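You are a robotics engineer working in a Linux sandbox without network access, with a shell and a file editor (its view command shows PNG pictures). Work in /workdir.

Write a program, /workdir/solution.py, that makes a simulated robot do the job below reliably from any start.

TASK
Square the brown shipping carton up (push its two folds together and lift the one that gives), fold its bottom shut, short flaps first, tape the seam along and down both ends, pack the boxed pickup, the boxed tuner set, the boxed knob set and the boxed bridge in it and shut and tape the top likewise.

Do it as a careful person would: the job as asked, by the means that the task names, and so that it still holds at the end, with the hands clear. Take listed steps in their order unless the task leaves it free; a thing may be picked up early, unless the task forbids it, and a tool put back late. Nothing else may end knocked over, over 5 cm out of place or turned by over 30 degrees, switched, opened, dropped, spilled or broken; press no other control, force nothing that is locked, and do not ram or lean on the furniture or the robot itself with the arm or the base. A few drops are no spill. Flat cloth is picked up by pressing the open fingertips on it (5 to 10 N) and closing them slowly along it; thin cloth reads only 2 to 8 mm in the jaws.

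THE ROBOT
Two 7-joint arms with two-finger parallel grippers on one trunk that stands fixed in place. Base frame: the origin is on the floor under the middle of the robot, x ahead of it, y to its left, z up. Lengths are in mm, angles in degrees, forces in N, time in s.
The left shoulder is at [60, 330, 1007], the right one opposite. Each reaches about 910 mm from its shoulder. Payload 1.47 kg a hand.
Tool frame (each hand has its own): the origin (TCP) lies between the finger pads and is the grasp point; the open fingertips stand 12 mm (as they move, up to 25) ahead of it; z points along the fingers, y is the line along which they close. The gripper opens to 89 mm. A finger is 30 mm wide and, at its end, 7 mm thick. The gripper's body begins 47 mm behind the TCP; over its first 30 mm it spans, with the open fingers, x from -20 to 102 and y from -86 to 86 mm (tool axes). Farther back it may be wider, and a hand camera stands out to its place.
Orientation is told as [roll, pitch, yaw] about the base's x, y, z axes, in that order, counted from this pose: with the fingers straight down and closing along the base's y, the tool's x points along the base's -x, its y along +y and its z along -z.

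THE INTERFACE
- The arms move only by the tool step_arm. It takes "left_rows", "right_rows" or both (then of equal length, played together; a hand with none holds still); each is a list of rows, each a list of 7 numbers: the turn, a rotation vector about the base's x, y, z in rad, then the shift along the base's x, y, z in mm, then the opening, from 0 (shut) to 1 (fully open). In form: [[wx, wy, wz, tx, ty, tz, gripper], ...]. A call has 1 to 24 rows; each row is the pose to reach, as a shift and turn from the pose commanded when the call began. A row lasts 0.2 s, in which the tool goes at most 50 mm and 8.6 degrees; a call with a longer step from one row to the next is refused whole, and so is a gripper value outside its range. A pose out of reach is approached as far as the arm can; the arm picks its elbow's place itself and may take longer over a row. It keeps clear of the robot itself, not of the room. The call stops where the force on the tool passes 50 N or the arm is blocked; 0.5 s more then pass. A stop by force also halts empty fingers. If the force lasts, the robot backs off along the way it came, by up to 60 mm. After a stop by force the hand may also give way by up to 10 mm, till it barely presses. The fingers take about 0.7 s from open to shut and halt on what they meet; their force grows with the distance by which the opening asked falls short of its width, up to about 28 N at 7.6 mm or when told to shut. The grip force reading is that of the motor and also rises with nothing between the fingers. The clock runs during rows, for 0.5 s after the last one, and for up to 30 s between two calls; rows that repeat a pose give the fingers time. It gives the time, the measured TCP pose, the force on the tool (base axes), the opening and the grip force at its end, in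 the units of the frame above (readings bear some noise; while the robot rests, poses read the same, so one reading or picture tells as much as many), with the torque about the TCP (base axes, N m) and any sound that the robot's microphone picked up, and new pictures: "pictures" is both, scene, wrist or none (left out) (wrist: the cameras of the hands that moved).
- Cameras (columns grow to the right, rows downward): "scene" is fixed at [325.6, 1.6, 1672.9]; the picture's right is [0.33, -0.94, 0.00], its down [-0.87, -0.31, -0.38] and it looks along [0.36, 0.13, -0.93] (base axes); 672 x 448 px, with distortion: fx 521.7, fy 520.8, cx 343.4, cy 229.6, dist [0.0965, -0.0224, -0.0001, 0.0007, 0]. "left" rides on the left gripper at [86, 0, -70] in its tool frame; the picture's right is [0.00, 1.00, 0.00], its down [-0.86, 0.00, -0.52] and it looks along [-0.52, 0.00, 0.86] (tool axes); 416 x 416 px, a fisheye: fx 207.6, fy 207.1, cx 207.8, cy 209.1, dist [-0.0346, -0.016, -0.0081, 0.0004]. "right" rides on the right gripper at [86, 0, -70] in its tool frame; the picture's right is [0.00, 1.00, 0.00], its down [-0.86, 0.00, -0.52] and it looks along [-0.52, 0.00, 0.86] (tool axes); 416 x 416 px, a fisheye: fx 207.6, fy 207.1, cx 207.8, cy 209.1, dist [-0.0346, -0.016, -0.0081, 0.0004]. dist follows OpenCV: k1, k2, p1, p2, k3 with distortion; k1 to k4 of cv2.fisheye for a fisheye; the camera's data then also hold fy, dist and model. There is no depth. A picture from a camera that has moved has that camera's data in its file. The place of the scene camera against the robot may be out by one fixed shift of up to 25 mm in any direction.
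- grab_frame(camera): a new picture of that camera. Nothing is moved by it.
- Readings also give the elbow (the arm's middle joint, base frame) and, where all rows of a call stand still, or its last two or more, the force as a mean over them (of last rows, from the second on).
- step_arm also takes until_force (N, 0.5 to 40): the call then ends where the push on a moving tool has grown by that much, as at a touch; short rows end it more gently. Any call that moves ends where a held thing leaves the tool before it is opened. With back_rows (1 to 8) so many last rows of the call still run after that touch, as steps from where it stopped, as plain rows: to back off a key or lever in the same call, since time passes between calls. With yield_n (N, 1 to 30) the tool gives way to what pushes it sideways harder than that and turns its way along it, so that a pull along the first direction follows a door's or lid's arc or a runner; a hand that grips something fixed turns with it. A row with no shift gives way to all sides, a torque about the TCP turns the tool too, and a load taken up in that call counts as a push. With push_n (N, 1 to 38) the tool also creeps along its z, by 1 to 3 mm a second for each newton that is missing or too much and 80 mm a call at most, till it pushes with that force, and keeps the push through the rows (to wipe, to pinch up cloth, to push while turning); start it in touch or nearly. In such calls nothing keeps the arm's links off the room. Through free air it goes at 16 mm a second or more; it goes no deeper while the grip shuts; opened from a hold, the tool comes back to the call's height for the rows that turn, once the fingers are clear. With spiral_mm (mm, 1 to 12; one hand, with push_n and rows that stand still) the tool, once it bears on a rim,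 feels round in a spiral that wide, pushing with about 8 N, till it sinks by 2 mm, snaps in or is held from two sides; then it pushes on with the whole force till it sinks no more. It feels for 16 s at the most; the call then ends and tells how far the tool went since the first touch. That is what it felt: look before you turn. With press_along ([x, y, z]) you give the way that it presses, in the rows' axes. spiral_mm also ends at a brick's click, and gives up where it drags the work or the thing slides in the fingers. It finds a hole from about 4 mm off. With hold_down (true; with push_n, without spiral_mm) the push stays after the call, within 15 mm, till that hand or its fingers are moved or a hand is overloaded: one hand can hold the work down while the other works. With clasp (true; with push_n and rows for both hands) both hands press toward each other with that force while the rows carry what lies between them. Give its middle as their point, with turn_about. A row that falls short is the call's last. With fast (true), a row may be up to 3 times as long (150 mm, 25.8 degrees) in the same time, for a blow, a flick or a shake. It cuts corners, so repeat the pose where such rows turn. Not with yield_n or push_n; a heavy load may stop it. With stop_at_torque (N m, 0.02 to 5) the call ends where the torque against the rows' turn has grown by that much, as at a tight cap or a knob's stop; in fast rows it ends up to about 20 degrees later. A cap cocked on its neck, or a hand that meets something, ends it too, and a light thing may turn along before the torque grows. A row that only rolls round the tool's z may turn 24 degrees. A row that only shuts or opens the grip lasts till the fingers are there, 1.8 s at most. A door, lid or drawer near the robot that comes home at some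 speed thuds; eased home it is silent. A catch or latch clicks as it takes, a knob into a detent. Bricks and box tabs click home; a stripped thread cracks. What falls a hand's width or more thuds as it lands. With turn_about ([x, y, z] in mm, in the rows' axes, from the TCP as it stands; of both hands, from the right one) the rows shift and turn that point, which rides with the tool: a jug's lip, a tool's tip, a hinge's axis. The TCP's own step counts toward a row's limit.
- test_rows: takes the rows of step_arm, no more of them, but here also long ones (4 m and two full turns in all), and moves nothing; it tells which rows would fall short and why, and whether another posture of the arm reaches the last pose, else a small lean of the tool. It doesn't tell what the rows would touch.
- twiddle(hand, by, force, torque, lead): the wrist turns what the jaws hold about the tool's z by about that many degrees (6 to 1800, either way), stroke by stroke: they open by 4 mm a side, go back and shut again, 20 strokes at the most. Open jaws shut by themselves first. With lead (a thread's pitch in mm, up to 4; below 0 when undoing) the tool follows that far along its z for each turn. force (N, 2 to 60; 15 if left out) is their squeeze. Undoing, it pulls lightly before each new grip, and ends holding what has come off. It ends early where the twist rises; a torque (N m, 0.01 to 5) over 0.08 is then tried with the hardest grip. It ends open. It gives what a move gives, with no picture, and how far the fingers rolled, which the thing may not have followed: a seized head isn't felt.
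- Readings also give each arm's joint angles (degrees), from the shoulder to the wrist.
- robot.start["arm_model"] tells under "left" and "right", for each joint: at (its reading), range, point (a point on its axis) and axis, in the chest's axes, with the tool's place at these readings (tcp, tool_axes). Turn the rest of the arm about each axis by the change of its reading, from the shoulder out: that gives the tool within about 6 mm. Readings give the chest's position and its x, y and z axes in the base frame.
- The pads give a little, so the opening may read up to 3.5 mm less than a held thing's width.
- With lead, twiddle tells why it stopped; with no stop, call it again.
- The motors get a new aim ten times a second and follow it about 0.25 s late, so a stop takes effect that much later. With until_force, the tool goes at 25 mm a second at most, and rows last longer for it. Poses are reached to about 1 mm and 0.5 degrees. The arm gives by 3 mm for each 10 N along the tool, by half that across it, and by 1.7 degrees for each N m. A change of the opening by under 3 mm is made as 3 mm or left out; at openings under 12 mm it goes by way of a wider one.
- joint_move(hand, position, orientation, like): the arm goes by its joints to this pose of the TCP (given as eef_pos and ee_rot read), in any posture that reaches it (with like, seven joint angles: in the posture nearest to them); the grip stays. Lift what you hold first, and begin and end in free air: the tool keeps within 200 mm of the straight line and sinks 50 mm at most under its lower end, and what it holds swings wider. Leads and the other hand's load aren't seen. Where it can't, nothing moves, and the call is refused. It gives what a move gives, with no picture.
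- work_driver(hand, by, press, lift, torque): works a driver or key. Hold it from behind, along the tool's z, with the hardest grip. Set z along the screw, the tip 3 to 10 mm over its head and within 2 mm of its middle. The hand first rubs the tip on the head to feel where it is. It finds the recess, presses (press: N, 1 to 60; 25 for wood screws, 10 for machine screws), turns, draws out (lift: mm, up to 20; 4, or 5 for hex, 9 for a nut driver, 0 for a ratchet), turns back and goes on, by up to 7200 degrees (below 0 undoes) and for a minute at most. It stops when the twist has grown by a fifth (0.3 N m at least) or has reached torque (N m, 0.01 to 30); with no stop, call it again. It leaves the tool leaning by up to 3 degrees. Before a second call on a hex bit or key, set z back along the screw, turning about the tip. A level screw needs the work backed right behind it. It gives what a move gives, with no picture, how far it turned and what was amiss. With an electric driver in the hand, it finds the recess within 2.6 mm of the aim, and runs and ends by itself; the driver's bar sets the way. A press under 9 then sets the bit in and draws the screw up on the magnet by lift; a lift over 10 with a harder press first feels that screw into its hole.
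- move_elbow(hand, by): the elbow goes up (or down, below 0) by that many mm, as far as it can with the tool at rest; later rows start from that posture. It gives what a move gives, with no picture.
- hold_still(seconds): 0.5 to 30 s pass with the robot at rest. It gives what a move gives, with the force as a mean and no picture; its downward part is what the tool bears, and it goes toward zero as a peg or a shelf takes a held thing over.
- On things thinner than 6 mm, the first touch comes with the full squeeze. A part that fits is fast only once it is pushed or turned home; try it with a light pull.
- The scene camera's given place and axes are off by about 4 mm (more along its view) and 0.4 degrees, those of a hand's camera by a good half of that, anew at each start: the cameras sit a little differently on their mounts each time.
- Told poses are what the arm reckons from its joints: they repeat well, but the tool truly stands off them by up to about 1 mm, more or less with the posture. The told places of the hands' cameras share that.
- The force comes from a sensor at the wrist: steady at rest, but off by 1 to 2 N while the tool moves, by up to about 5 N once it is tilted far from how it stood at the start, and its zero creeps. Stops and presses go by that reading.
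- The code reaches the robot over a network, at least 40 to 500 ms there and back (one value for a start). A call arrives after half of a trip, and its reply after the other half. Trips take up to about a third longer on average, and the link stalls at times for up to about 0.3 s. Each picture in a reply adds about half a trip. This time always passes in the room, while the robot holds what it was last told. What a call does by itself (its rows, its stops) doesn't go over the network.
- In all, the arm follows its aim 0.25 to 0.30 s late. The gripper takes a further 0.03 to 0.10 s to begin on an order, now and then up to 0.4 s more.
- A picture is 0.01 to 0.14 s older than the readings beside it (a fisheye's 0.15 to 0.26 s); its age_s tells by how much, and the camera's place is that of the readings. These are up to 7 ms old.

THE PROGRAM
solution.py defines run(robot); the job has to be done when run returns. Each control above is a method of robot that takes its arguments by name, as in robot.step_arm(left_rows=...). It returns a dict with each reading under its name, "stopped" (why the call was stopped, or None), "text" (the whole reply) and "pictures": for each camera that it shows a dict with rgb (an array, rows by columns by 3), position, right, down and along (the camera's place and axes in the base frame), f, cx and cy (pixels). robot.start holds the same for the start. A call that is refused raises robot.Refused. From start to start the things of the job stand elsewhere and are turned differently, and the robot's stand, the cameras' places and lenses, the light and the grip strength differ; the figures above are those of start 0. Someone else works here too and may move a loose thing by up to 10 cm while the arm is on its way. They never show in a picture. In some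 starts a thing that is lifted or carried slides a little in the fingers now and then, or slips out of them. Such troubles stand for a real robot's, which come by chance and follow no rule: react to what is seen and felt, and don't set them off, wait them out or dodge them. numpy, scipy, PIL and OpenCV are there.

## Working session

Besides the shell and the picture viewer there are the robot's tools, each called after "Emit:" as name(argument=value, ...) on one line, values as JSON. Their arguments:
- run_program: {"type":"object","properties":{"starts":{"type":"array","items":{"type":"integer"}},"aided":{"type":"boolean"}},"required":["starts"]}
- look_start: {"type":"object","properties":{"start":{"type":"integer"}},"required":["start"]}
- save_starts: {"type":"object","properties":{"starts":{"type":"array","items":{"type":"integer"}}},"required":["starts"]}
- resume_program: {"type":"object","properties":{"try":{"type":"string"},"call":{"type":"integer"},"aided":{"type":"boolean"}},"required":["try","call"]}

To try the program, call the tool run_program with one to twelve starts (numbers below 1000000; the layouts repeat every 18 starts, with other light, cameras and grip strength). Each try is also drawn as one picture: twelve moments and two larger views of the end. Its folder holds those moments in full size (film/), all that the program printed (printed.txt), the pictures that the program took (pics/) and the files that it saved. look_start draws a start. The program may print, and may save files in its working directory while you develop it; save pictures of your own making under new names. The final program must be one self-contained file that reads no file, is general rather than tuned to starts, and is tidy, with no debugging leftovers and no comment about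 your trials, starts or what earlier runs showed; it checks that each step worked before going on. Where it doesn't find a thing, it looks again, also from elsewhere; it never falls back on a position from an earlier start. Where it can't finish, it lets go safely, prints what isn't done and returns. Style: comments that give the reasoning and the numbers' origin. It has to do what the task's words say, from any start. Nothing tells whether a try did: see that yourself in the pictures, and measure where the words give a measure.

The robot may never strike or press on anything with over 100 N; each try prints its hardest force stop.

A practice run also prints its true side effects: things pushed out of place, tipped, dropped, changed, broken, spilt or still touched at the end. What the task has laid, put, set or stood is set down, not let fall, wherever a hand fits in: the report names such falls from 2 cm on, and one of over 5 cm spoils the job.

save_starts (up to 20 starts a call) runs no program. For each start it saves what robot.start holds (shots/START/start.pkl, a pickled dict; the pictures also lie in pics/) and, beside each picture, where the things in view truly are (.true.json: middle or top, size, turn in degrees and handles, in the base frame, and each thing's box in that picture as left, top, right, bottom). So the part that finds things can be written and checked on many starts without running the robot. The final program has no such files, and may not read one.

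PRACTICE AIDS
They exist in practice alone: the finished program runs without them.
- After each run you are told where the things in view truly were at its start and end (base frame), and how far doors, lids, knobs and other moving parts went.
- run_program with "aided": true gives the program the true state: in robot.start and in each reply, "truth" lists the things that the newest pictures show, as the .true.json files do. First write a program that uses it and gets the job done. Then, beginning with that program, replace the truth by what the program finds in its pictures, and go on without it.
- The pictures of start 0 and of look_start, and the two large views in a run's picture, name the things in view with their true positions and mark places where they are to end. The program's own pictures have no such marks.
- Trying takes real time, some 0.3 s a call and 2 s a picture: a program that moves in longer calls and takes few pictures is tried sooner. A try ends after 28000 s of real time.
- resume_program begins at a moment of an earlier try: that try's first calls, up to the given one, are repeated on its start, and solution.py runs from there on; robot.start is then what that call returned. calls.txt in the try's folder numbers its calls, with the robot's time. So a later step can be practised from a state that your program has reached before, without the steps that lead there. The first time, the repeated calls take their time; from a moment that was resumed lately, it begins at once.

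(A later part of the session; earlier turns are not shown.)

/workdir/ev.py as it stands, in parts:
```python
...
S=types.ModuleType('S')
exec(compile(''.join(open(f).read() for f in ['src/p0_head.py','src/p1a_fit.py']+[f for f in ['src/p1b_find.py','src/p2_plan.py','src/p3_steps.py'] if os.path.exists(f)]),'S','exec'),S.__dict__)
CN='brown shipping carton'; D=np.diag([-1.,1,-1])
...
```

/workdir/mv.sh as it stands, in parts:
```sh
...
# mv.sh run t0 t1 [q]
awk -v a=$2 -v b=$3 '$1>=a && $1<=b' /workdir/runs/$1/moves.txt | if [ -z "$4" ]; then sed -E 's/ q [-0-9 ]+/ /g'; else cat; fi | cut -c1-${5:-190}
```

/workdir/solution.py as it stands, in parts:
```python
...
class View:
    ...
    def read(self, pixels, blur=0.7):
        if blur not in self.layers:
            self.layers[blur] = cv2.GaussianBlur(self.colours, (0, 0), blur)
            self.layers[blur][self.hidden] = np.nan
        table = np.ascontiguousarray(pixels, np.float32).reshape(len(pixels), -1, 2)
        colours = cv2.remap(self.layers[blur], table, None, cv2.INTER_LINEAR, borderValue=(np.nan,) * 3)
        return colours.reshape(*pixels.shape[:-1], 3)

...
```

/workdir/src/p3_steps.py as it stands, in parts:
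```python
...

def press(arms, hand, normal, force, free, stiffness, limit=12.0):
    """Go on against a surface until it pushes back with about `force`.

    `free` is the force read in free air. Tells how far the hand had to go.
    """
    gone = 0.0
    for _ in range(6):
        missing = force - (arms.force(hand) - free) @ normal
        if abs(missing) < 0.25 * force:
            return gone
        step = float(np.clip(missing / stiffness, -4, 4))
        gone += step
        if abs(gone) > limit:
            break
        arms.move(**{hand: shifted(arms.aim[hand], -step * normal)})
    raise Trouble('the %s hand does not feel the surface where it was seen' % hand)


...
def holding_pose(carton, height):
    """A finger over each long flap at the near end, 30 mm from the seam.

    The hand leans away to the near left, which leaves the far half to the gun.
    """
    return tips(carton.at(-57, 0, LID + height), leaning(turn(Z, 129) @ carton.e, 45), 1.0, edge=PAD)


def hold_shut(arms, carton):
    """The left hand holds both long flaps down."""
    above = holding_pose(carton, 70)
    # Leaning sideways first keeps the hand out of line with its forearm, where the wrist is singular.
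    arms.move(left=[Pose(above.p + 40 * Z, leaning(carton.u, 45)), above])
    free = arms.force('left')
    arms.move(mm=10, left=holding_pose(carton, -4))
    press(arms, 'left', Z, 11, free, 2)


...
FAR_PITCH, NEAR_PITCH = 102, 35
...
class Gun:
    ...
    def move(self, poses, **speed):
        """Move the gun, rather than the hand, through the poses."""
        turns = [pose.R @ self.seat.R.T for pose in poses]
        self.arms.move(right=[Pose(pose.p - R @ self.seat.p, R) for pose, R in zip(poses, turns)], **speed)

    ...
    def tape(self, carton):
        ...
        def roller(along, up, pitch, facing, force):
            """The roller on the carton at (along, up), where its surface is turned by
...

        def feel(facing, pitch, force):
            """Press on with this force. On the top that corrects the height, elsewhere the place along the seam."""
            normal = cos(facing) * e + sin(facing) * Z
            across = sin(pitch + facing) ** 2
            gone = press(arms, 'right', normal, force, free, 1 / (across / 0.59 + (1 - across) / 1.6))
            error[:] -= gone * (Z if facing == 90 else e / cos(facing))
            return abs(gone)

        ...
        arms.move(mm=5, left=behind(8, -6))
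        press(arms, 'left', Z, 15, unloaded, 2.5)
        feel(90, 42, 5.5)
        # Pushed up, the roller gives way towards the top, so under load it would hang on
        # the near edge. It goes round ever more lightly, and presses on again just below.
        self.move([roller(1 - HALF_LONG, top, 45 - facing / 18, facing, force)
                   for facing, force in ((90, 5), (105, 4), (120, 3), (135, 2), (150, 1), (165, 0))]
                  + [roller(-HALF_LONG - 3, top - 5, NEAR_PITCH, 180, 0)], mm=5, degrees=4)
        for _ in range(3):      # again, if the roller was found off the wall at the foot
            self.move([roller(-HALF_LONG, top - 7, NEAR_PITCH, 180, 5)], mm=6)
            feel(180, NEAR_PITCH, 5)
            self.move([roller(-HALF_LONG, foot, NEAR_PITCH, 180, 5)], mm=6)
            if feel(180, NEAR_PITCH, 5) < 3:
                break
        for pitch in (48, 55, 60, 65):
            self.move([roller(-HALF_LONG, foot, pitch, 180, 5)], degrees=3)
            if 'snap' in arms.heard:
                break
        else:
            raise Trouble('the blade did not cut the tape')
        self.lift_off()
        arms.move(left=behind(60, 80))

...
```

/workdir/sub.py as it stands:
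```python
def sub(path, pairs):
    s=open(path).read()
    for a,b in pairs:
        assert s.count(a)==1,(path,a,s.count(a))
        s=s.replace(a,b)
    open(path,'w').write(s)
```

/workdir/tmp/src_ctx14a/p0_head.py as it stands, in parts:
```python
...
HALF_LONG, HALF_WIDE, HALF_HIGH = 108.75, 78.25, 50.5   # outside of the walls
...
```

```bash
cd /workdir && cat src/p2_plan.py
```

```text
# ------------------------------------------------------------------ planning

def block_outline(place, long, wide):
    """Points round a block's footprint."""
    steps = np.linspace(-0.5, 0.5, 7)
    return np.array([place.at(a * long, b * wide) for a in steps for b in steps if 0.5 in (abs(a), abs(b))])


def gun_outline(gun):
    """Points round the gun as it lies: handle, roll and head (u is the roll's side)."""
    handle = [(e, u) for e in np.linspace(HANDLE_END, 20, 8) for u in (-HANDLE_HALF, HANDLE_HALF)]
    roll = [(ROLL[0] + ROLL_RADIUS * cos(a), -ROLL[1] + ROLL_RADIUS * sin(a)) for a in range(0, 360, 20)]
    head = [(140, 15), (175, 0), (195, -33), (183, -46), (140, -25)]
    return np.array([gun.at(e, u) for e, u in handle + roll + head])


def packing_pose(carton):
    """The most that packing asks of an arm: a box above the flaps at the far end."""
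    return entry_pose(stack_pose(carton, *BOXES['tuner set'], FLOOR, 14), FLOOR)


def cheapest(places, quick, slow):
    """The place with the least sum of two costs; the slow one is only worked out where it can matter."""
    best, least = None, math.inf
    for cost, place in sorted(((quick(place), place) for place in places), key=lambda pair: pair[0]):
        if cost >= least:
            break
        cost += slow(place)
        if cost < least:
            best, least = place, cost
    return best


class Bench:
    """What stands on the table, as last seen."""

    def __init__(self, mat, leaflet):
        # The table ends 25 mm before the mat and 20 to its right; to its left lie loose guitar parts.
        self.front, self.left = mat.c[0] - MAT_DEEP, mat.c[1] + MAT_WIDE
        self.area = (self.front - 25, mat.c[1] - MAT_WIDE - 20), (max(leaflet.c[0], mat.c[0] + MAT_DEEP) + 30, self.left + 170)
        self.leaflet = leaflet
        self.gun, self.boxes = None, dict.fromkeys(BOXES)       # the boxes that are still to be packed

    def before_leaflet(self, points):
        """The room between points and the leaflet, which leans back."""
        return np.min((self.leaflet.c - points) @ (self.leaflet.e - 0.2 * Z))

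    def box_outlines(self, but=None):
        return [block_outline(box, *box.size[:2]) for name, box in self.boxes.items() if name != but]

    def mistaken(self, unseen):
        """The boxes that were seen in one and the same place; the narrowest is 45 wide."""
        seen = [box for name, box in self.boxes.items() if name not in unseen]
        return [box.name for box in seen if sum(norm(box.c - other.c) < 35 for other in seen) > 1]

    def squaring_place(self, flat, mirror, goal):
        """The nearest place where the fingers have room at both folds."""
        outlines = [gun_outline(self.gun), *self.box_outlines()]

        def crowding(place):
            corners = block_outline(place, 2 * HALF_HIGH, 2 * FLAT_WIDE + 80)
            total = 0.02 * place.off(flat) + 4 * (place.off(flat) > 1)
            total += max(0, 3 - flat.towards(place, 0.5).gap(outlines[0], FLAT_DEEP, FLAT_WIDE))
            for outline in outlines:
                # A finger stands 8 mm off its fold and is 30 wide; the pair spans 90.
                room = min(place.gap(outline, FLAT_DEEP, FLAT_WIDE), place.gap(outline, 45, FLAT_WIDE + 40))
                total += float(np.interp(room, [-200, 3, 6, 20], [410, 6, 2, 0]))
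            total += max(0, self.front + 20 - corners[:, 0].min())      # flaps may overhang, walls not
            total += 0.3 * max(0, corners[:, 1].max() - self.left - 100)
            return total + 0.5 * max(0, abs(place.yaw + 5) - 15)

        def awkwardness(place):
            total = sum(strain(hand, beside_fold(place, side, 120)) for hand, side in HANDS.items())
            total += self.tightness(tips(place.at(0, -65 * mirror, 20), leaning(-mirror * place.u, 32), 0.7, -PAD))
            return 0.3 * (total + pitches(*(lying_place(place, mirror), goal)[::mirror])[0])

        return cheapest((Place(flat.c[0] + dx, flat.c[1] + dy, TABLE, flat.yaw + turned)
                         for dx in range(-120, 41, 10) for dy in range(-90, 91, 10)
                         for turned in (0, -20, -10, -5, 5, 10, 20)), crowding, awkwardness)

    def standing_places(self, z):
        places = (Place(x, y, z, yaw) for x in range(360, 601, 10) for y in range(-160, 201, 10)
                  for yaw in (-18, -12, -6, 0))
        return [place for place in places if place.c[0] > self.front + 90 and place.c[1] < self.left]

    def taping_place(self, z, now=None):
        """Where the gun reaches both ends of the carton; it stays where it is `now` if that will do."""
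        gun, boxes = gun_outline(self.gun), self.box_outlines()

        def crowding(place):
            total = max(0, 95 - place.gap(gun, HALF_LONG, HALF_WIDE))
            for box in boxes:
                gap = place.gap(box, HALF_LONG, HALF_WIDE)
                total += max(0, 30 - gap) + 0.05 * max(0, 75 - gap)
            total += max(0, self.front + HALF_LONG - place.c[0]) + max(0, 255 - self.before_leaflet(place.raised(TABLE).c))
            total += max(0, place.c[1] + 60 - self.left) - 4 * (place is now)
            return total + 0.01 * abs(place.c[1] - 30) + 0.01 * abs(place.c[0] - 500) + 0.1 * abs(place.yaw + 6)

        def awkwardness(place):
            rollers = ((HALF_LONG + 25, LID + 12, FAR_PITCH), (-HALF_LONG - 12, LID + 12, NEAR_PITCH),
                       (-HALF_LONG - 12, LID - 50, NEAR_PITCH), (-HALF_LONG - 32, LID + 50, 55))
            total = sum(strain('right', gun_pose(place.at(e, 0, up), place.e, pitch)) for e, up, pitch in rollers) / 2
            total += strain('left', holding_pose(place, 50))
            if self.boxes:
                cost, back, _ = pitches(place, place)
                total += cost + self.tightness(*map(clasp(place.raised(UPRIGHT + 20), back, HALF_WIDE + 25), (1, -1)))
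                total += sum(strain(hand, packing_pose(place)) for hand in HANDS)
            return 0.3 * total

        return cheapest(self.standing_places(z) + ([now] if now else []), crowding, awkwardness)

    def packing_place(self, name, carton):
        """Where to slide the carton so that a box can be fetched, or None."""
        gun, boxes = gun_outline(self.gun), np.vstack(self.box_outlines())
        box = self.boxes[name].c[None]

        def cost(place):
            return 0.2 * place.off(carton) - min(230, place.gap(box, HALF_LONG, HALF_WIDE))

        free = (place for place in sorted(self.standing_places(UPRIGHT), key=cost)
                if place.gap(gun, HALF_LONG, HALF_WIDE) > 50
                and min(carton.towards(place, k / 5).gap(boxes, HALF_LONG, HALF_WIDE) for k in range(1, 6)) > 8)
        return next((place for place in itertools.islice(free, 0, 200, 20) if self.way_to(name, place)), None)

    def way_to(self, name, carton):
        """(hand, pose, None) to grasp a box, (hand, pose, last pose) to slide it first, or None.

        Leaning jaws reach farther, but hold a box by its edges only. So it is rather
        slid to where they can be upright, if its way there is free. Over 12 degrees,
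        the higher finger would miss the box's side.
        """
        for leans, least_gap in (((0,), 6), ((0, 6, 12), -math.inf)):
            grasp = self.pick(self.boxes[name], carton, leans)
            way = (*grasp[1:], None) if grasp and grasp[0] > 4 else self.pull(name, carton, leans, least_gap)
            if way:
                return way
        return None

    def hand_room(self, pose, carton=None, but=None):
        """How far the hand stays from all but the box, or the gun's handle, that it goes for."""
        points = hand_outline(pose)
        gaps = [Place(*self.gun.at(ROLL[0], -ROLL[1]), self.gun.yaw).gap(points, 52, 55, GUN_HALF),
                self.before_leaflet(points)]
        gaps += [box.gap(points, *box.size / 2) for name, box in self.boxes.items() if name != but]
        if but != 'gun':
            gaps.append(Place(*self.gun.at(42, -14), self.gun.yaw).gap(points, 154, 31, GUN_HALF))
        if carton:
            gaps.append(carton.gap(points, HALF_LONG + 3, HALF_WIDE + 3, LONG_RISE + LONG_FLAP))
        return min(gaps)

    def gun_is_ready(self, carton):
        """Whether the gun lies so that the right hand can roll it up for work."""
        gun = self.gun
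        return (abs(wrap(gun.yaw)) < 30 and (carton.c - gun.c) @ carton.u > HALF_WIDE + 100
                and norm(from_shoulder('right', gun.c)[:2]) < 615)

    def way_to_gun(self, carton):
        """(grasp, goal) to bring a gun that isn't ready to the table's right edge, or None."""
        gun, ways = self.gun, []
        # With its camera away from the tip, the hand can't turn it all the way at one go.
        for (camera, yaw), lean in itertools.product(((1, 5), (-1, 40)), (0, 18, -18, 35, -35)):
            pose = Pose(gun.c + 3 * Z, leaning(camera * gun.e, lean), 0.6)
            room = min(self.hand_room(pose, carton, 'gun'), hand_outline(pose)[9:, 2].min() - TABLE)
            if room > 2 and stretch('right', pose) < 630 and abs(twist('right', pose)) < 150:
                goal = Place(np.clip(self.front + 150, 430, 480), self.area[0][1] + 95, gun.c[2], yaw)
                ways.append(((pose, goal), 10 * camera - abs(lean)))
        return best_of(ways, -math.inf) if (gun.c - carton.c) @ carton.u < 0 else None

    def tightness(self, *poses):
        """A cost for poses of a hand that have less than 15 mm of room."""
        return sum(2 * max(0, 15 - self.hand_room(pose)) for pose in poses)

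    def pick(self, box, carton, leans):
        """(room, hand, pose) of the best grasp across the box, or None."""
        long, wide, high = box.size
        best = None
        for hand, side, lean in itertools.product(HANDS, (1, -1), leans):
            home = -unit(from_shoulder(hand, box.c) * (1, 1, 0))
            R = turn(np.cross(Z, home), lean) @ leaning(side * box.e)
            pose = tips(box.at(side * (HAND_BACK - long / 2), 0, high / 2 - GRIP_DEPTH), R, wide / JAWS)
            pose = Pose(pose.p, R, (wide + 20) / JAWS)
            if stretch(hand, pose) < 634 and abs(twist(hand, pose)) < 165 and stretch(hand, packing_pose(carton)) < 638:
                room = self.hand_room(pose, carton, box.name)
                merit = min(room, 20) - 0.3 * lean - 0.005 * stretch(hand, pose)
                if best is None or merit > best[0]:
                    best = merit, room, hand, pose
        return best and best[1:]

    def pull(self, name, carton, leans, least_gap):
        """(hand, first pose, last pose) to slide a box to where it can be grasped, or None."""
        box = self.boxes[name]
        long, wide, high = box.size
        others = np.vstack([gun_outline(self.gun), block_outline(carton, 2 * HALF_LONG, 2 * HALF_WIDE),
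                            *self.box_outlines(but=name)])
        goals = []
        for far, way in itertools.product(range(30, 211, 30), range(0, 360, 20)):
            goal = Place(*(box.c + far * (turn(Z, way) @ X)), box.yaw)
            tight = min(box.towards(goal, share).gap(others, long / 2, wide / 2) for share in (0.25, 0.5, 0.75, 1))
            inside = self.front + 50 < goal.c[0] and goal.c[1] < max(box.c[1], self.left + 40)
            grasp = inside and tight > least_gap and self.pick(box.at_place(goal), carton, leans)
            if grasp and grasp[0] > 6:
                goals.append((0.1 * far - min(grasp[0], 20) + 2 * max(0, 6 - tight), goal))
        for _, goal in sorted(goals, key=lambda g: g[0])[:12]:
            ways = []
            for hand, lean, heading in itertools.product(HANDS, (0, 15, 25, 35, 45), range(-135, 136, 45)):
                home = -unit(from_shoulder(hand, box.c) * (1, 1, 0))
                R = turn(np.cross(Z, home), lean) @ leaning(turn(Z, heading) @ -home)
                poses = [touching(place.at(z=high / 2), Z, R, 0.0) for place in (box, goal)]
                if max(stretch(hand, pose) for pose in poses) < 632:
                    room = min(self.hand_room(pose, carton, name) for pose in poses)
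                    # With the hand nearly in line with its forearm, the arm strays from its way.
                    bend = min(22, *(posture(hand, pose)[5] for pose in poses))
                    ways.append((min(room, 25) - 0.2 * lean - 0.02 * abs(heading) + 2 * bend, room, hand, poses))
            if ways:
                _, room, hand, poses = max(ways, key=lambda w: w[0])
                if room > 5:
                    return (hand, *poses)
        return None


def find_bench(views):
    mat = find_mat(views)
    # Without the leaflet in sight, nothing is planned far beyond the mat.
    return mat and Bench(mat, find_leaflet(views, mat) or Place(*mat.at(MAT_DEEP + 50), 0))
```

```bash
cd /workdir && for r in 062_start306 062_start330 062_start335; do echo == $r; cat runs/$r/printed.txt | head -5; grep -nE " (tape|feel|hold_shut|move):" runs/$r/moves.txt | sed -E 's/ q [-0-9 ]+/ /g' | cut -c1-150 | awk -F: '$1>0' | tail -48 | head -42; done 2>&1 | head -100
```

```text
== 062_start306
58:148.1 hold_shut:1400 |l 495 65 1007 F 0.2 -0.2 0.2 w89/0 
59:150.2 hold_shut:1402 |l 496 64 939 F 0.0 -0.7 9.3 w90/2 
68:171.1 tape:1544 |r 736 22 980 F -0.2 -0.2 -3.3 w22/28 
69:172.8 tape:1548 |r 754 39 1041 F -0.1 0.1 -3.4 w22/27 
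70:174.8 tape:1552 |r 733 39 1044 F 4.8 -0.7 -3.7 w22/27 rip 
71:176.6 tape:1554 |r 727 40 1087 F 4.0 -0.6 -3.3 w22/28 rip 
72:182.0 tape:1557 |r 584 60 1113 F 0.3 -0.5 4.7 w22/28 rip, rip 
73:184.0 tape:1557 |r 531 66 1110 F 0.6 -0.5 3.9 w22/28 rip, rip 
74:187.0 tape:1565 |l 615 198 996 F 0.2 -0.2 0.0 w53/0 
75:191.6 tape:1566 |r 344 86 1075 F -0.1 -0.2 3.5 w22/28 rip, rip, rip, rip 
76:193.2 tape:1567 |l 601 76 958 F 0.3 -0.1 0.8 w53/0 
77:194.6 tape:1569 |l 601 77 945 F -2.2 1.1 8.7 w54/2 
78:195.4 tape:1570 |l 602 76 945 F -3.4 1.5 11.5 w54/3 
79:196.2 tape:1570 |l 602 76 944 F -4.2 1.5 13.2 w54/4 
80:199.8 tape:1574 |r 297 91 1048 F -0.2 -0.1 -3.5 w22/28 
81:200.7 tape:1578 |r 302 91 1049 F -4.0 0.4 -3.3 w22/28 
82:202.9 tape:1580 |r 303 91 1006 F -2.9 0.4 -3.5 w22/28 
83:203.7 feel:1536 |r 304 90 1006 F -4.9 0.5 -2.7 w22/28 rip 
84:205.3 tape:1584 |r 339 86 1030 F -4.6 0.4 -4.7 w22/28 snap 
87:211.2 tape:1590 |l 605 120 1011 F 0.3 -0.2 -0.3 w53/0 stopped in row 3 (left hand): the held thing left the tool; the commanded p
88:212.0 tape:1590 |l 607 128 1026 F 0.5 -0.1 -0.1 w53/0 
224:538.0 hold_shut:1400 |l 499 65 934 F -0.2 0.4 0.6 w89/0 
225:540.2 hold_shut:1402 |l 500 62 865 F -1.2 -0.6 10.2 w90/2 
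234:561.7 tape:1544 |r 743 14 980 F -0.5 0.1 -3.2 w22/28 
235:563.0 tape:1548 |r 762 34 970 F -0.2 0.0 -3.1 w22/28 
236:565.0 tape:1552 |r 741 34 972 F 3.3 -0.1 -3.3 w22/28 
237:565.8 feel:1536 |r 740 34 972 F 4.0 -0.6 -3.1 w22/28 rip 
238:567.5 tape:1554 |r 732 35 1016 F 4.7 -0.4 -4.3 w22/28 rip 
239:572.9 tape:1557 |r 591 56 1041 F 0.4 -0.3 4.0 w22/28 rip, rip 
240:574.9 tape:1557 |r 537 63 1038 F 0.1 -0.3 3.9 w22/28 rip 
241:577.9 tape:1565 |l 626 194 923 F 0.7 -0.2 0.5 w53/0 
242:582.4 tape:1566 |r 350 86 1002 F -0.1 -0.5 3.9 w22/27 rip, rip, rip, rip 
243:584.1 tape:1567 |l 610 74 884 F 0.4 0.3 0.3 w53/0 
244:585.5 tape:1569 |l 610 74 871 F -2.8 1.7 8.6 w54/2 
245:586.3 tape:1570 |l 610 74 870 F -4.0 2.2 11.5 w54/3 
246:587.1 tape:1570 |l 611 74 870 F -5.6 2.9 14.5 w55/5 
247:591.5 tape:1574 |r 302 93 976 F -0.7 -0.1 -3.3 w22/27 rip 
248:592.4 tape:1578 |r 306 92 976 F -4.2 0.4 -2.7 w22/28 rip 
249:594.6 tape:1580 |r 307 92 933 F -3.5 0.2 -3.3 w22/29 
250:595.4 feel:1536 |r 308 92 933 F -4.8 0.4 -3.1 w22/28 rip 
251:597.0 tape:1584 |r 342 88 958 F -5.1 0.3 -4.0 w22/28 snap 
254:602.7 tape:1590 |l 615 112 931 F 0.4 0.3 0.3 w53/0 stopped in row 3 (left hand): the held thing left the tool; the commanded p
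== 062_start330
[304] Trying to pack the pickup: the pickup left the left hand.
56:157.2 hold_shut:1400 |l 426 -2 1008 F 0.0 0.6 0.6 w89/0 
57:159.3 hold_shut:1402 |l 427 -3 940 F -1.4 0.3 9.7 w90/2 
66:181.8 tape:1544 |r 661 -70 979 F 0.1 0.3 -4.5 w22/25 
67:183.3 tape:1548 |r 679 -54 1042 F -0.2 0.5 -4.8 w22/25 
68:185.3 tape:1552 |r 660 -54 1045 F 4.7 -0.9 -4.9 w22/25 rip 
69:187.0 tape:1554 |r 653 -51 1088 F 4.2 -0.6 -5.0 w22/25 rip 
70:192.4 tape:1557 |r 514 -19 1113 F 0.8 -0.1 3.4 w22/25 rip, rip 
71:194.3 tape:1557 |r 461 -8 1109 F 0.6 -0.3 3.5 w22/25 rip, rip 
72:195.3 feel:1536 |r 462 -8 1110 F 0.1 -0.3 2.3 w22/25 
73:198.0 tape:1565 |l 560 120 996 F -0.2 0.3 0.6 w53/0 
74:202.6 tape:1566 |r 278 32 1075 F 0.9 0.5 1.4 w22/25 rip, rip, rip, rip 
75:204.3 tape:1567 |l 533 -1 957 F -0.2 0.4 0.2 w53/0 
76:205.6 tape:1569 |l 534 -1 945 F -1.0 1.3 8.2 w53/1 
77:206.4 tape:1570 |l 534 -1 945 F -2.0 1.8 11.1 w53/3 
78:207.1 tape:1570 |l 534 -1 945 F -3.1 2.3 14.1 w54/3 
79:210.7 tape:1574 |r 232 42 1049 F -0.1 0.4 -4.4 w22/25 
80:211.7 tape:1578 |r 237 43 1051 F -4.9 1.4 -2.4 w22/25 rip 
81:213.8 tape:1580 |r 238 42 1007 F -3.2 1.6 -4.6 w22/26 rip 
82:214.6 feel:1536 |r 238 42 1006 F -4.4 1.6 -4.5 w22/25 rip 
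83:216.1 tape:1584 |r 273 34 1031 F -5.2 1.6 -4.9 w22/25 snap 
86:222.1 tape:1590 |l 542 42 1010 F -0.2 0.3 0.0 w53/0 stopped in row 3 (left hand): the held thing left the tool; the commanded p
87:222.8 tape:1590 |l 544 50 1025 F -0.4 0.3 0.1 w53/0 
234:576.8 hold_shut:1400 |l 421 -11 934 F -0.5 1.2 0.3 w88/0 
235:578.9 hold_shut:1402 |l 421 -14 866 F -2.4 0.1 9.8 w90/2 
244:601.2 tape:1544 |r 662 -76 982 F 0.4 0.9 -4.9 w22/25 
245:603.2 tape:1548 |r 680 -60 970 F 0.3 0.7 -4.8 w22/25 
246:605.1 tape:1552 |r 659 -58 972 F 4.8 0.1 -4.6 w22/25 rip 
247:606.9 tape:1554 |r 652 -56 1015 F 4.6 0.0 -5.2 w22/25 rip 
248:612.4 tape:1557 |r 514 -27 1039 F 0.6 0.5 4.0 w22/25 rip, rip 
249:614.4 tape:1557 |r 462 -17 1036 F 0.9 0.4 2.5 w22/25 rip 
250:616.0 tape:1565 |l 426 11 900 F -0.3 1.0 0.4 w88/0 stopped in row 3 (left hand): the held thing left the tool; the commanded p
251:616.7 tape:1565 |r 462 -17 1036 F 0.2 1.1 3.5 w22/25 
252:619.2 tape:1565 |l 557 111 922 F -0.4 0.8 0.5 w53/0 
253:623.8 tape:1566 |r 277 19 1002 F 1.0 0.6 2.3 w22/25 rip, rip, rip, rip 
254:625.5 tape:1567 |l 533 -9 884 F -0.6 0.8 0.3 w53/0 
255:626.8 tape:1569 |l 534 -9 871 F -3.4 2.2 8.4 w54/2 
256:627.6 tape:1570 |l 534 -9 871 F -4.8 3.1 11.9 w55/4 
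257:628.3 feel:1536 |r 277 19 1002 F 0.6 0.9 0.4 w22/25 
258:631.9 tape:1574 |r 230 28 976 F 0.1 0.8 -4.8 w22/24 rip 
259:632.8 tape:1578 |r 235 28 977 F -5.4 1.9 -3.2 w22/25 rip 
260:635.1 tape:1580 |r 236 27 933 F -3.5 1.6 -4.8 w22/25 rip, rip 
261:636.6 tape:1584 |r 269 20 959 F -4.2 1.9 -4.8 w22/25 snap 
== 062_start335
56:161.0 hold_shut:1400 |l 448 -4 1008 F -0.3 0.7 -0.8 w88/0 
57:163.3 hold_shut:1402 |l 448 -6 940 F -1.3 0.6 8.6 w90/3 
66:186.8 tape:1544 |r 681 -78 980 F -0.1 1.1 -4.8 w22/28 
67:188.7 tape:1548 |r 701 -63 1042 F -0.8 1.1 -5.3 w22/28 
68:191.1 tape:1552 |r 681 -61 1048 F 4.6 0.0 -4.8 w22/28 rip 
69:193.0 tape:1554 |r 675 -58 1091 F 3.9 -0.4 -5.3 w22/28 rip 
70:198.6 tape:1557 |r 535 -20 1116 F -0.6 0.2 3.6 w22/28 rip, rip 
71:200.7 tape:1557 |r 483 -7 1112 F 0.5 0.2 2.3 w22/28 rip 
72:204.1 tape:1565 |l 587 114 995 F -0.8 0.8 -1.0 w54/0 rip 
73:208.9 tape:1566 |r 300 40 1078 F 0.2 1.0 1.7 w22/28 rip, rip, rip, rip 
74:211.4 tape:1567 |l 556 -4 958 F -0.4 0.8 -0.9 w54/0 
75:212.9 tape:1569 |l 557 -4 945 F -2.0 1.0 5.9 w54/2 
```

```bash
cd /workdir && cp -r src tmp/src_ctx15a && cat > tmp/e15a.py <<'EOF'
from sub import sub
sub('src/p3_steps.py', [
("""def press(arms, hand, normal, force, free, stiffness, limit=12.0):""", """def press(arms, hand, normal, force, free, stiffness, limit=12):"""),
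("""    gone = 0.0
    for _ in range(6):
        missing""", """    gone = 0.0
    for _ in range(3 + limit // 4):
        missing"""),
("""    arms.move(mm=10, left=holding_pose(carton, -4))
    press(arms, 'left', Z, 11, free, 2)""", """    arms.move(mm=10, left=holding_pose(carton, -5))
    press(arms, 'left', Z, 13, free, 2)"""),
("""        def feel(facing, pitch, force):""", """        def feel(facing, pitch, force, limit=12):"""),
("""free, 1 / (across / 0.59 + (1 - across) / 1.6))""", """free, 1 / (across / 0.59 + (1 - across) / 1.6), limit)"""),
("""        for _ in range(3):      # again, if the roller was found off the wall at the foot
            self.move([roller(-HALF_LONG, top - 7, NEAR_PITCH, 180, 5)], mm=6)
            feel(180, NEAR_PITCH, 5)
            self.move([roller(-HALF_LONG, foot, NEAR_PITCH, 180, 5)], mm=6)
            if feel(180, NEAR_PITCH, 5) < 3:
                break
""", """        for _ in range(3):      # again, if the carton gave way and the roller was found off the wall at the foot
            for up in (top - 7, foot):
                self.move([roller(-HALF_LONG, up, NEAR_PITCH, 180, 5)], mm=6)
                press(arms, 'left', Z, 15, unloaded, 2.5)
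                gone = feel(180, NEAR_PITCH, 5, 28)
            if gone < 3:
                break
"""),
])
EOF
./py tmp/e15a.py && cat dry2.sh && cat dry.py | head -70
```

```text
#!/bin/bash
cd /workdir; (./py dry.py 0 2 3 4 6 1 5 8 12 > tmp/d1.txt 2>&1 &  ./py dry.py 7 9 10 11 13 16 14 15 17 > tmp/d2.txt 2>&1; wait); cat tmp/d1.txt tmp/d2.txt | cut -c1-170
"""kinematic dry run of the sources with nominal eyes"""
import sys, types, numpy as np, math, os, json, glob
import ik, lay, arms_gap
from scipy.spatial.transform import Rotation as Rot
S=types.ModuleType('S'); SRC=''.join(open('src/'+f+'.py').read() for f in 'p0_head p1a_fit p1b_find p2_plan p3_steps p4_run'.split())
open('tmp/drysrc.py','w').write(SRC); exec(compile(SRC,'tmp/drysrc.py','exec'),S.__dict__)
GAP=15; H=('left','right'); D=np.diag([-1.,1,-1]); CN='brown shipping carton'
def track(h,q,p,R):
    for k in range(12):
        p0,R0,P,W,J=ik.jac(h,q); e=np.r_[(p-p0)/1000,ik.rv(R@R0.T)]
        if np.abs(e).max()<2e-4: break
        dq=J.T@np.linalg.solve(J@J.T+1e-4*np.eye(6),e); dq*=min(1,.06/np.abs(dq).max()); q=np.clip(q+dq,np.maximum(ik.LO,[-9,-9,-9,.4,-9,-9,-9]),ik.HI)
    return q
class Fake:
    class Refused(Exception): pass
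    def __init__(s):
        s.q={'left':np.radians([73.8,-21.9,-61.1,114.5,-19.6,77.2,-160.9]),'right':np.radians([46.2,-15.1,-8.1,115.7,-2.1,79.2,-141.1])}
        s.cmd={h:ik.fk(h,s.q[h])[:2] for h in H}; s.g={h:1 for h in H}; s.t=0; s.start=s.o(); s.worst={}; s.calls=0
    def o(s):
        o=dict(time=s.t,stopped=None,text='heard: rip snap',heard='rip snap')
        for h in H:
            p,R=s.cmd[h]
            o.update({h+'_eef_pos':p,h+'_ee_rot':Rot.from_matrix(R@D).as_euler('xyz',degrees=True),h+'_ft_force':[0,0,0],h+'_grip_width':max(22,89*s.g[h]+3*(38<89*s.g[h]<47)),h+'_grip_force':20,h+'_joint angles':np.degrees(s.q[h])})
        return o
    def where(s):
        f=sys._getframe(2)
        while f.f_code.co_name in ('move','both','grip','through','_restore','_send','_call','<lambda>','rise','travel','approach'): f=f.f_back
        return f'{f.f_code.co_name}:{f.f_lineno}'
    def step_arm(s,until_force=None,**kw):
        w=s.where(); s.calls+=1; c0=dict(s.cmd); n=len(next(iter(kw.values())))
        for i in range(n):
            for h in H:
                if h+'_rows' not in kw: continue
                r=kw[h+'_rows'][i]; p,R=c0[h][0]+r[3:6],Rot.from_rotvec(r[:3]).as_matrix()@c0[h][1]
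                assert np.linalg.norm(p-s.cmd[h][0])<=50 and np.degrees(np.linalg.norm(ik.rv(R@s.cmd[h][1].T)))<8.6 and 0<=r[6]<=1,(w,r)
                st=S.stretch(h,S.Pose(p,R))
                if st>636: s.worst[(w,h[0],'stretch')]=max(s.worst.get((w,h[0],'stretch'),(0,)),(round(st),))
                q=track(h,s.q[h],p,R); err=np.linalg.norm(ik.fk(h,q)[0]-p); jump=np.degrees(np.abs(q-s.q[h]).max())
                Q=np.degrees(q); m=np.minimum(Q-np.degrees(ik.LO),np.degrees(ik.HI)-Q); m[3]=min(m[3],Q[3]-25)
                if m.min()<6 or err>1 or jump>36:
                    k=(w,h[0]); v=(round(m.min()),f'j{m.argmin()+1}',round(err),round(jump),Q.round().astype(int).tolist())
                    if k not in s.worst or v<s.worst[k]: s.worst[k]=v
                if os.environ.get('V','~') in w: print(w,h[0],p.round(),Q.round(),round(st),round(err))
                s.q[h]=q; s.cmd[h]=p,R; s.g[h]=r[6]
            if i%2==0:
                P=[S.hand_outline(S.Pose(*s.cmd[h],s.g[h])) for h in H]; d=np.linalg.norm(P[0][:,None]-P[1],axis=2).min()
                if d<16: s.worst[(w,'hands')]=min(s.worst.get((w,'hands'),(99,)),(round(d),))
                g=arms_gap.gap(s.q['left'],s.q['right'])
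                if g[0]<GAP: s.worst[(w,'arms')]=min(s.worst.get((w,'arms'),(99,)),g)
                b=s.job and s.job.bench
                if b and b.gun and w.split(':')[0] in('quarter_turn','turn_over','slide_carton','square_up','fold_short_flaps','fold','crease','look','hold_shut','square','slide_flat','park','taped'):
                    for h,pts in zip(H,P):
                        G={'gun':S.Place(*b.gun.at(78,26),0).gap(pts,50,50,29),'gun2':b.gun.gap(pts,150,14,20),'table':pts[18:,2].min()-740}
                        for nm,pl in b.boxes.items(): G[nm]=pl.gap(pts,*pl.size/2)
                        for nm,g in G.items():
                            if g<8: s.worst[(w,h[0],nm)]=min(s.worst.get((w,h[0],nm),(99,)),(round(g),))
        s.t+=.5+.2*n
        return s.o()
    def joint_move(s,hand,position,orientation,like):
        p,R=np.array(position),Rot.from_euler('xyz',orientation,degrees=True).as_matrix()@D
        s.q[hand]=ik.track(hand,np.radians(like),[(p,R)],n=6); s.cmd[hand]=p,R; s.t+=2
        return s.o()
def layout(n):
    T=lay.layout(n)
    for f in glob.glob(f'runs/*_start{n}/views.jsonl'):
        for l in list(open(f))[:5]:
            for t in json.loads(l)['truth']: T.setdefault(t['name'],t)
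    return T
O=dict(S.__dict__)
def go(n,moved=None,drops=()):
```

```bash
cd /workdir && ./mka.sh src/p9_dev.py && ./py -c "import ast;ast.parse(open('solution.py').read())" && timeout 300 ./py dry.py 6 2>&1 | tail -8 | cut -c1-170
```

```text
built
    pull pickup left [-5. 30.  0.]
    pull tuner set right [-30.   0.   0.]
    site (480, -20) turned -12 time 508 calls 250
    ! tape:1578 r 5 j4 0 1 [18, -46, 40, 176, 151, 65, -11]
    ! tape:1584 r 6 j4 0 3 [17, -45, 38, 175, 148, 66, -8]
    ! fold_short_flaps:1345 l 6 j4 0 6 [36, -58, 14, 175, -29, 27, 57]
    ! tape:1573 r 4 j4 0 1 [26, -35, 31, 177, 153, 67, -24]
    ! lift_off:1499 r 6 j4 0 9 [16, -45, 14, 175, 123, 68, 3]
```

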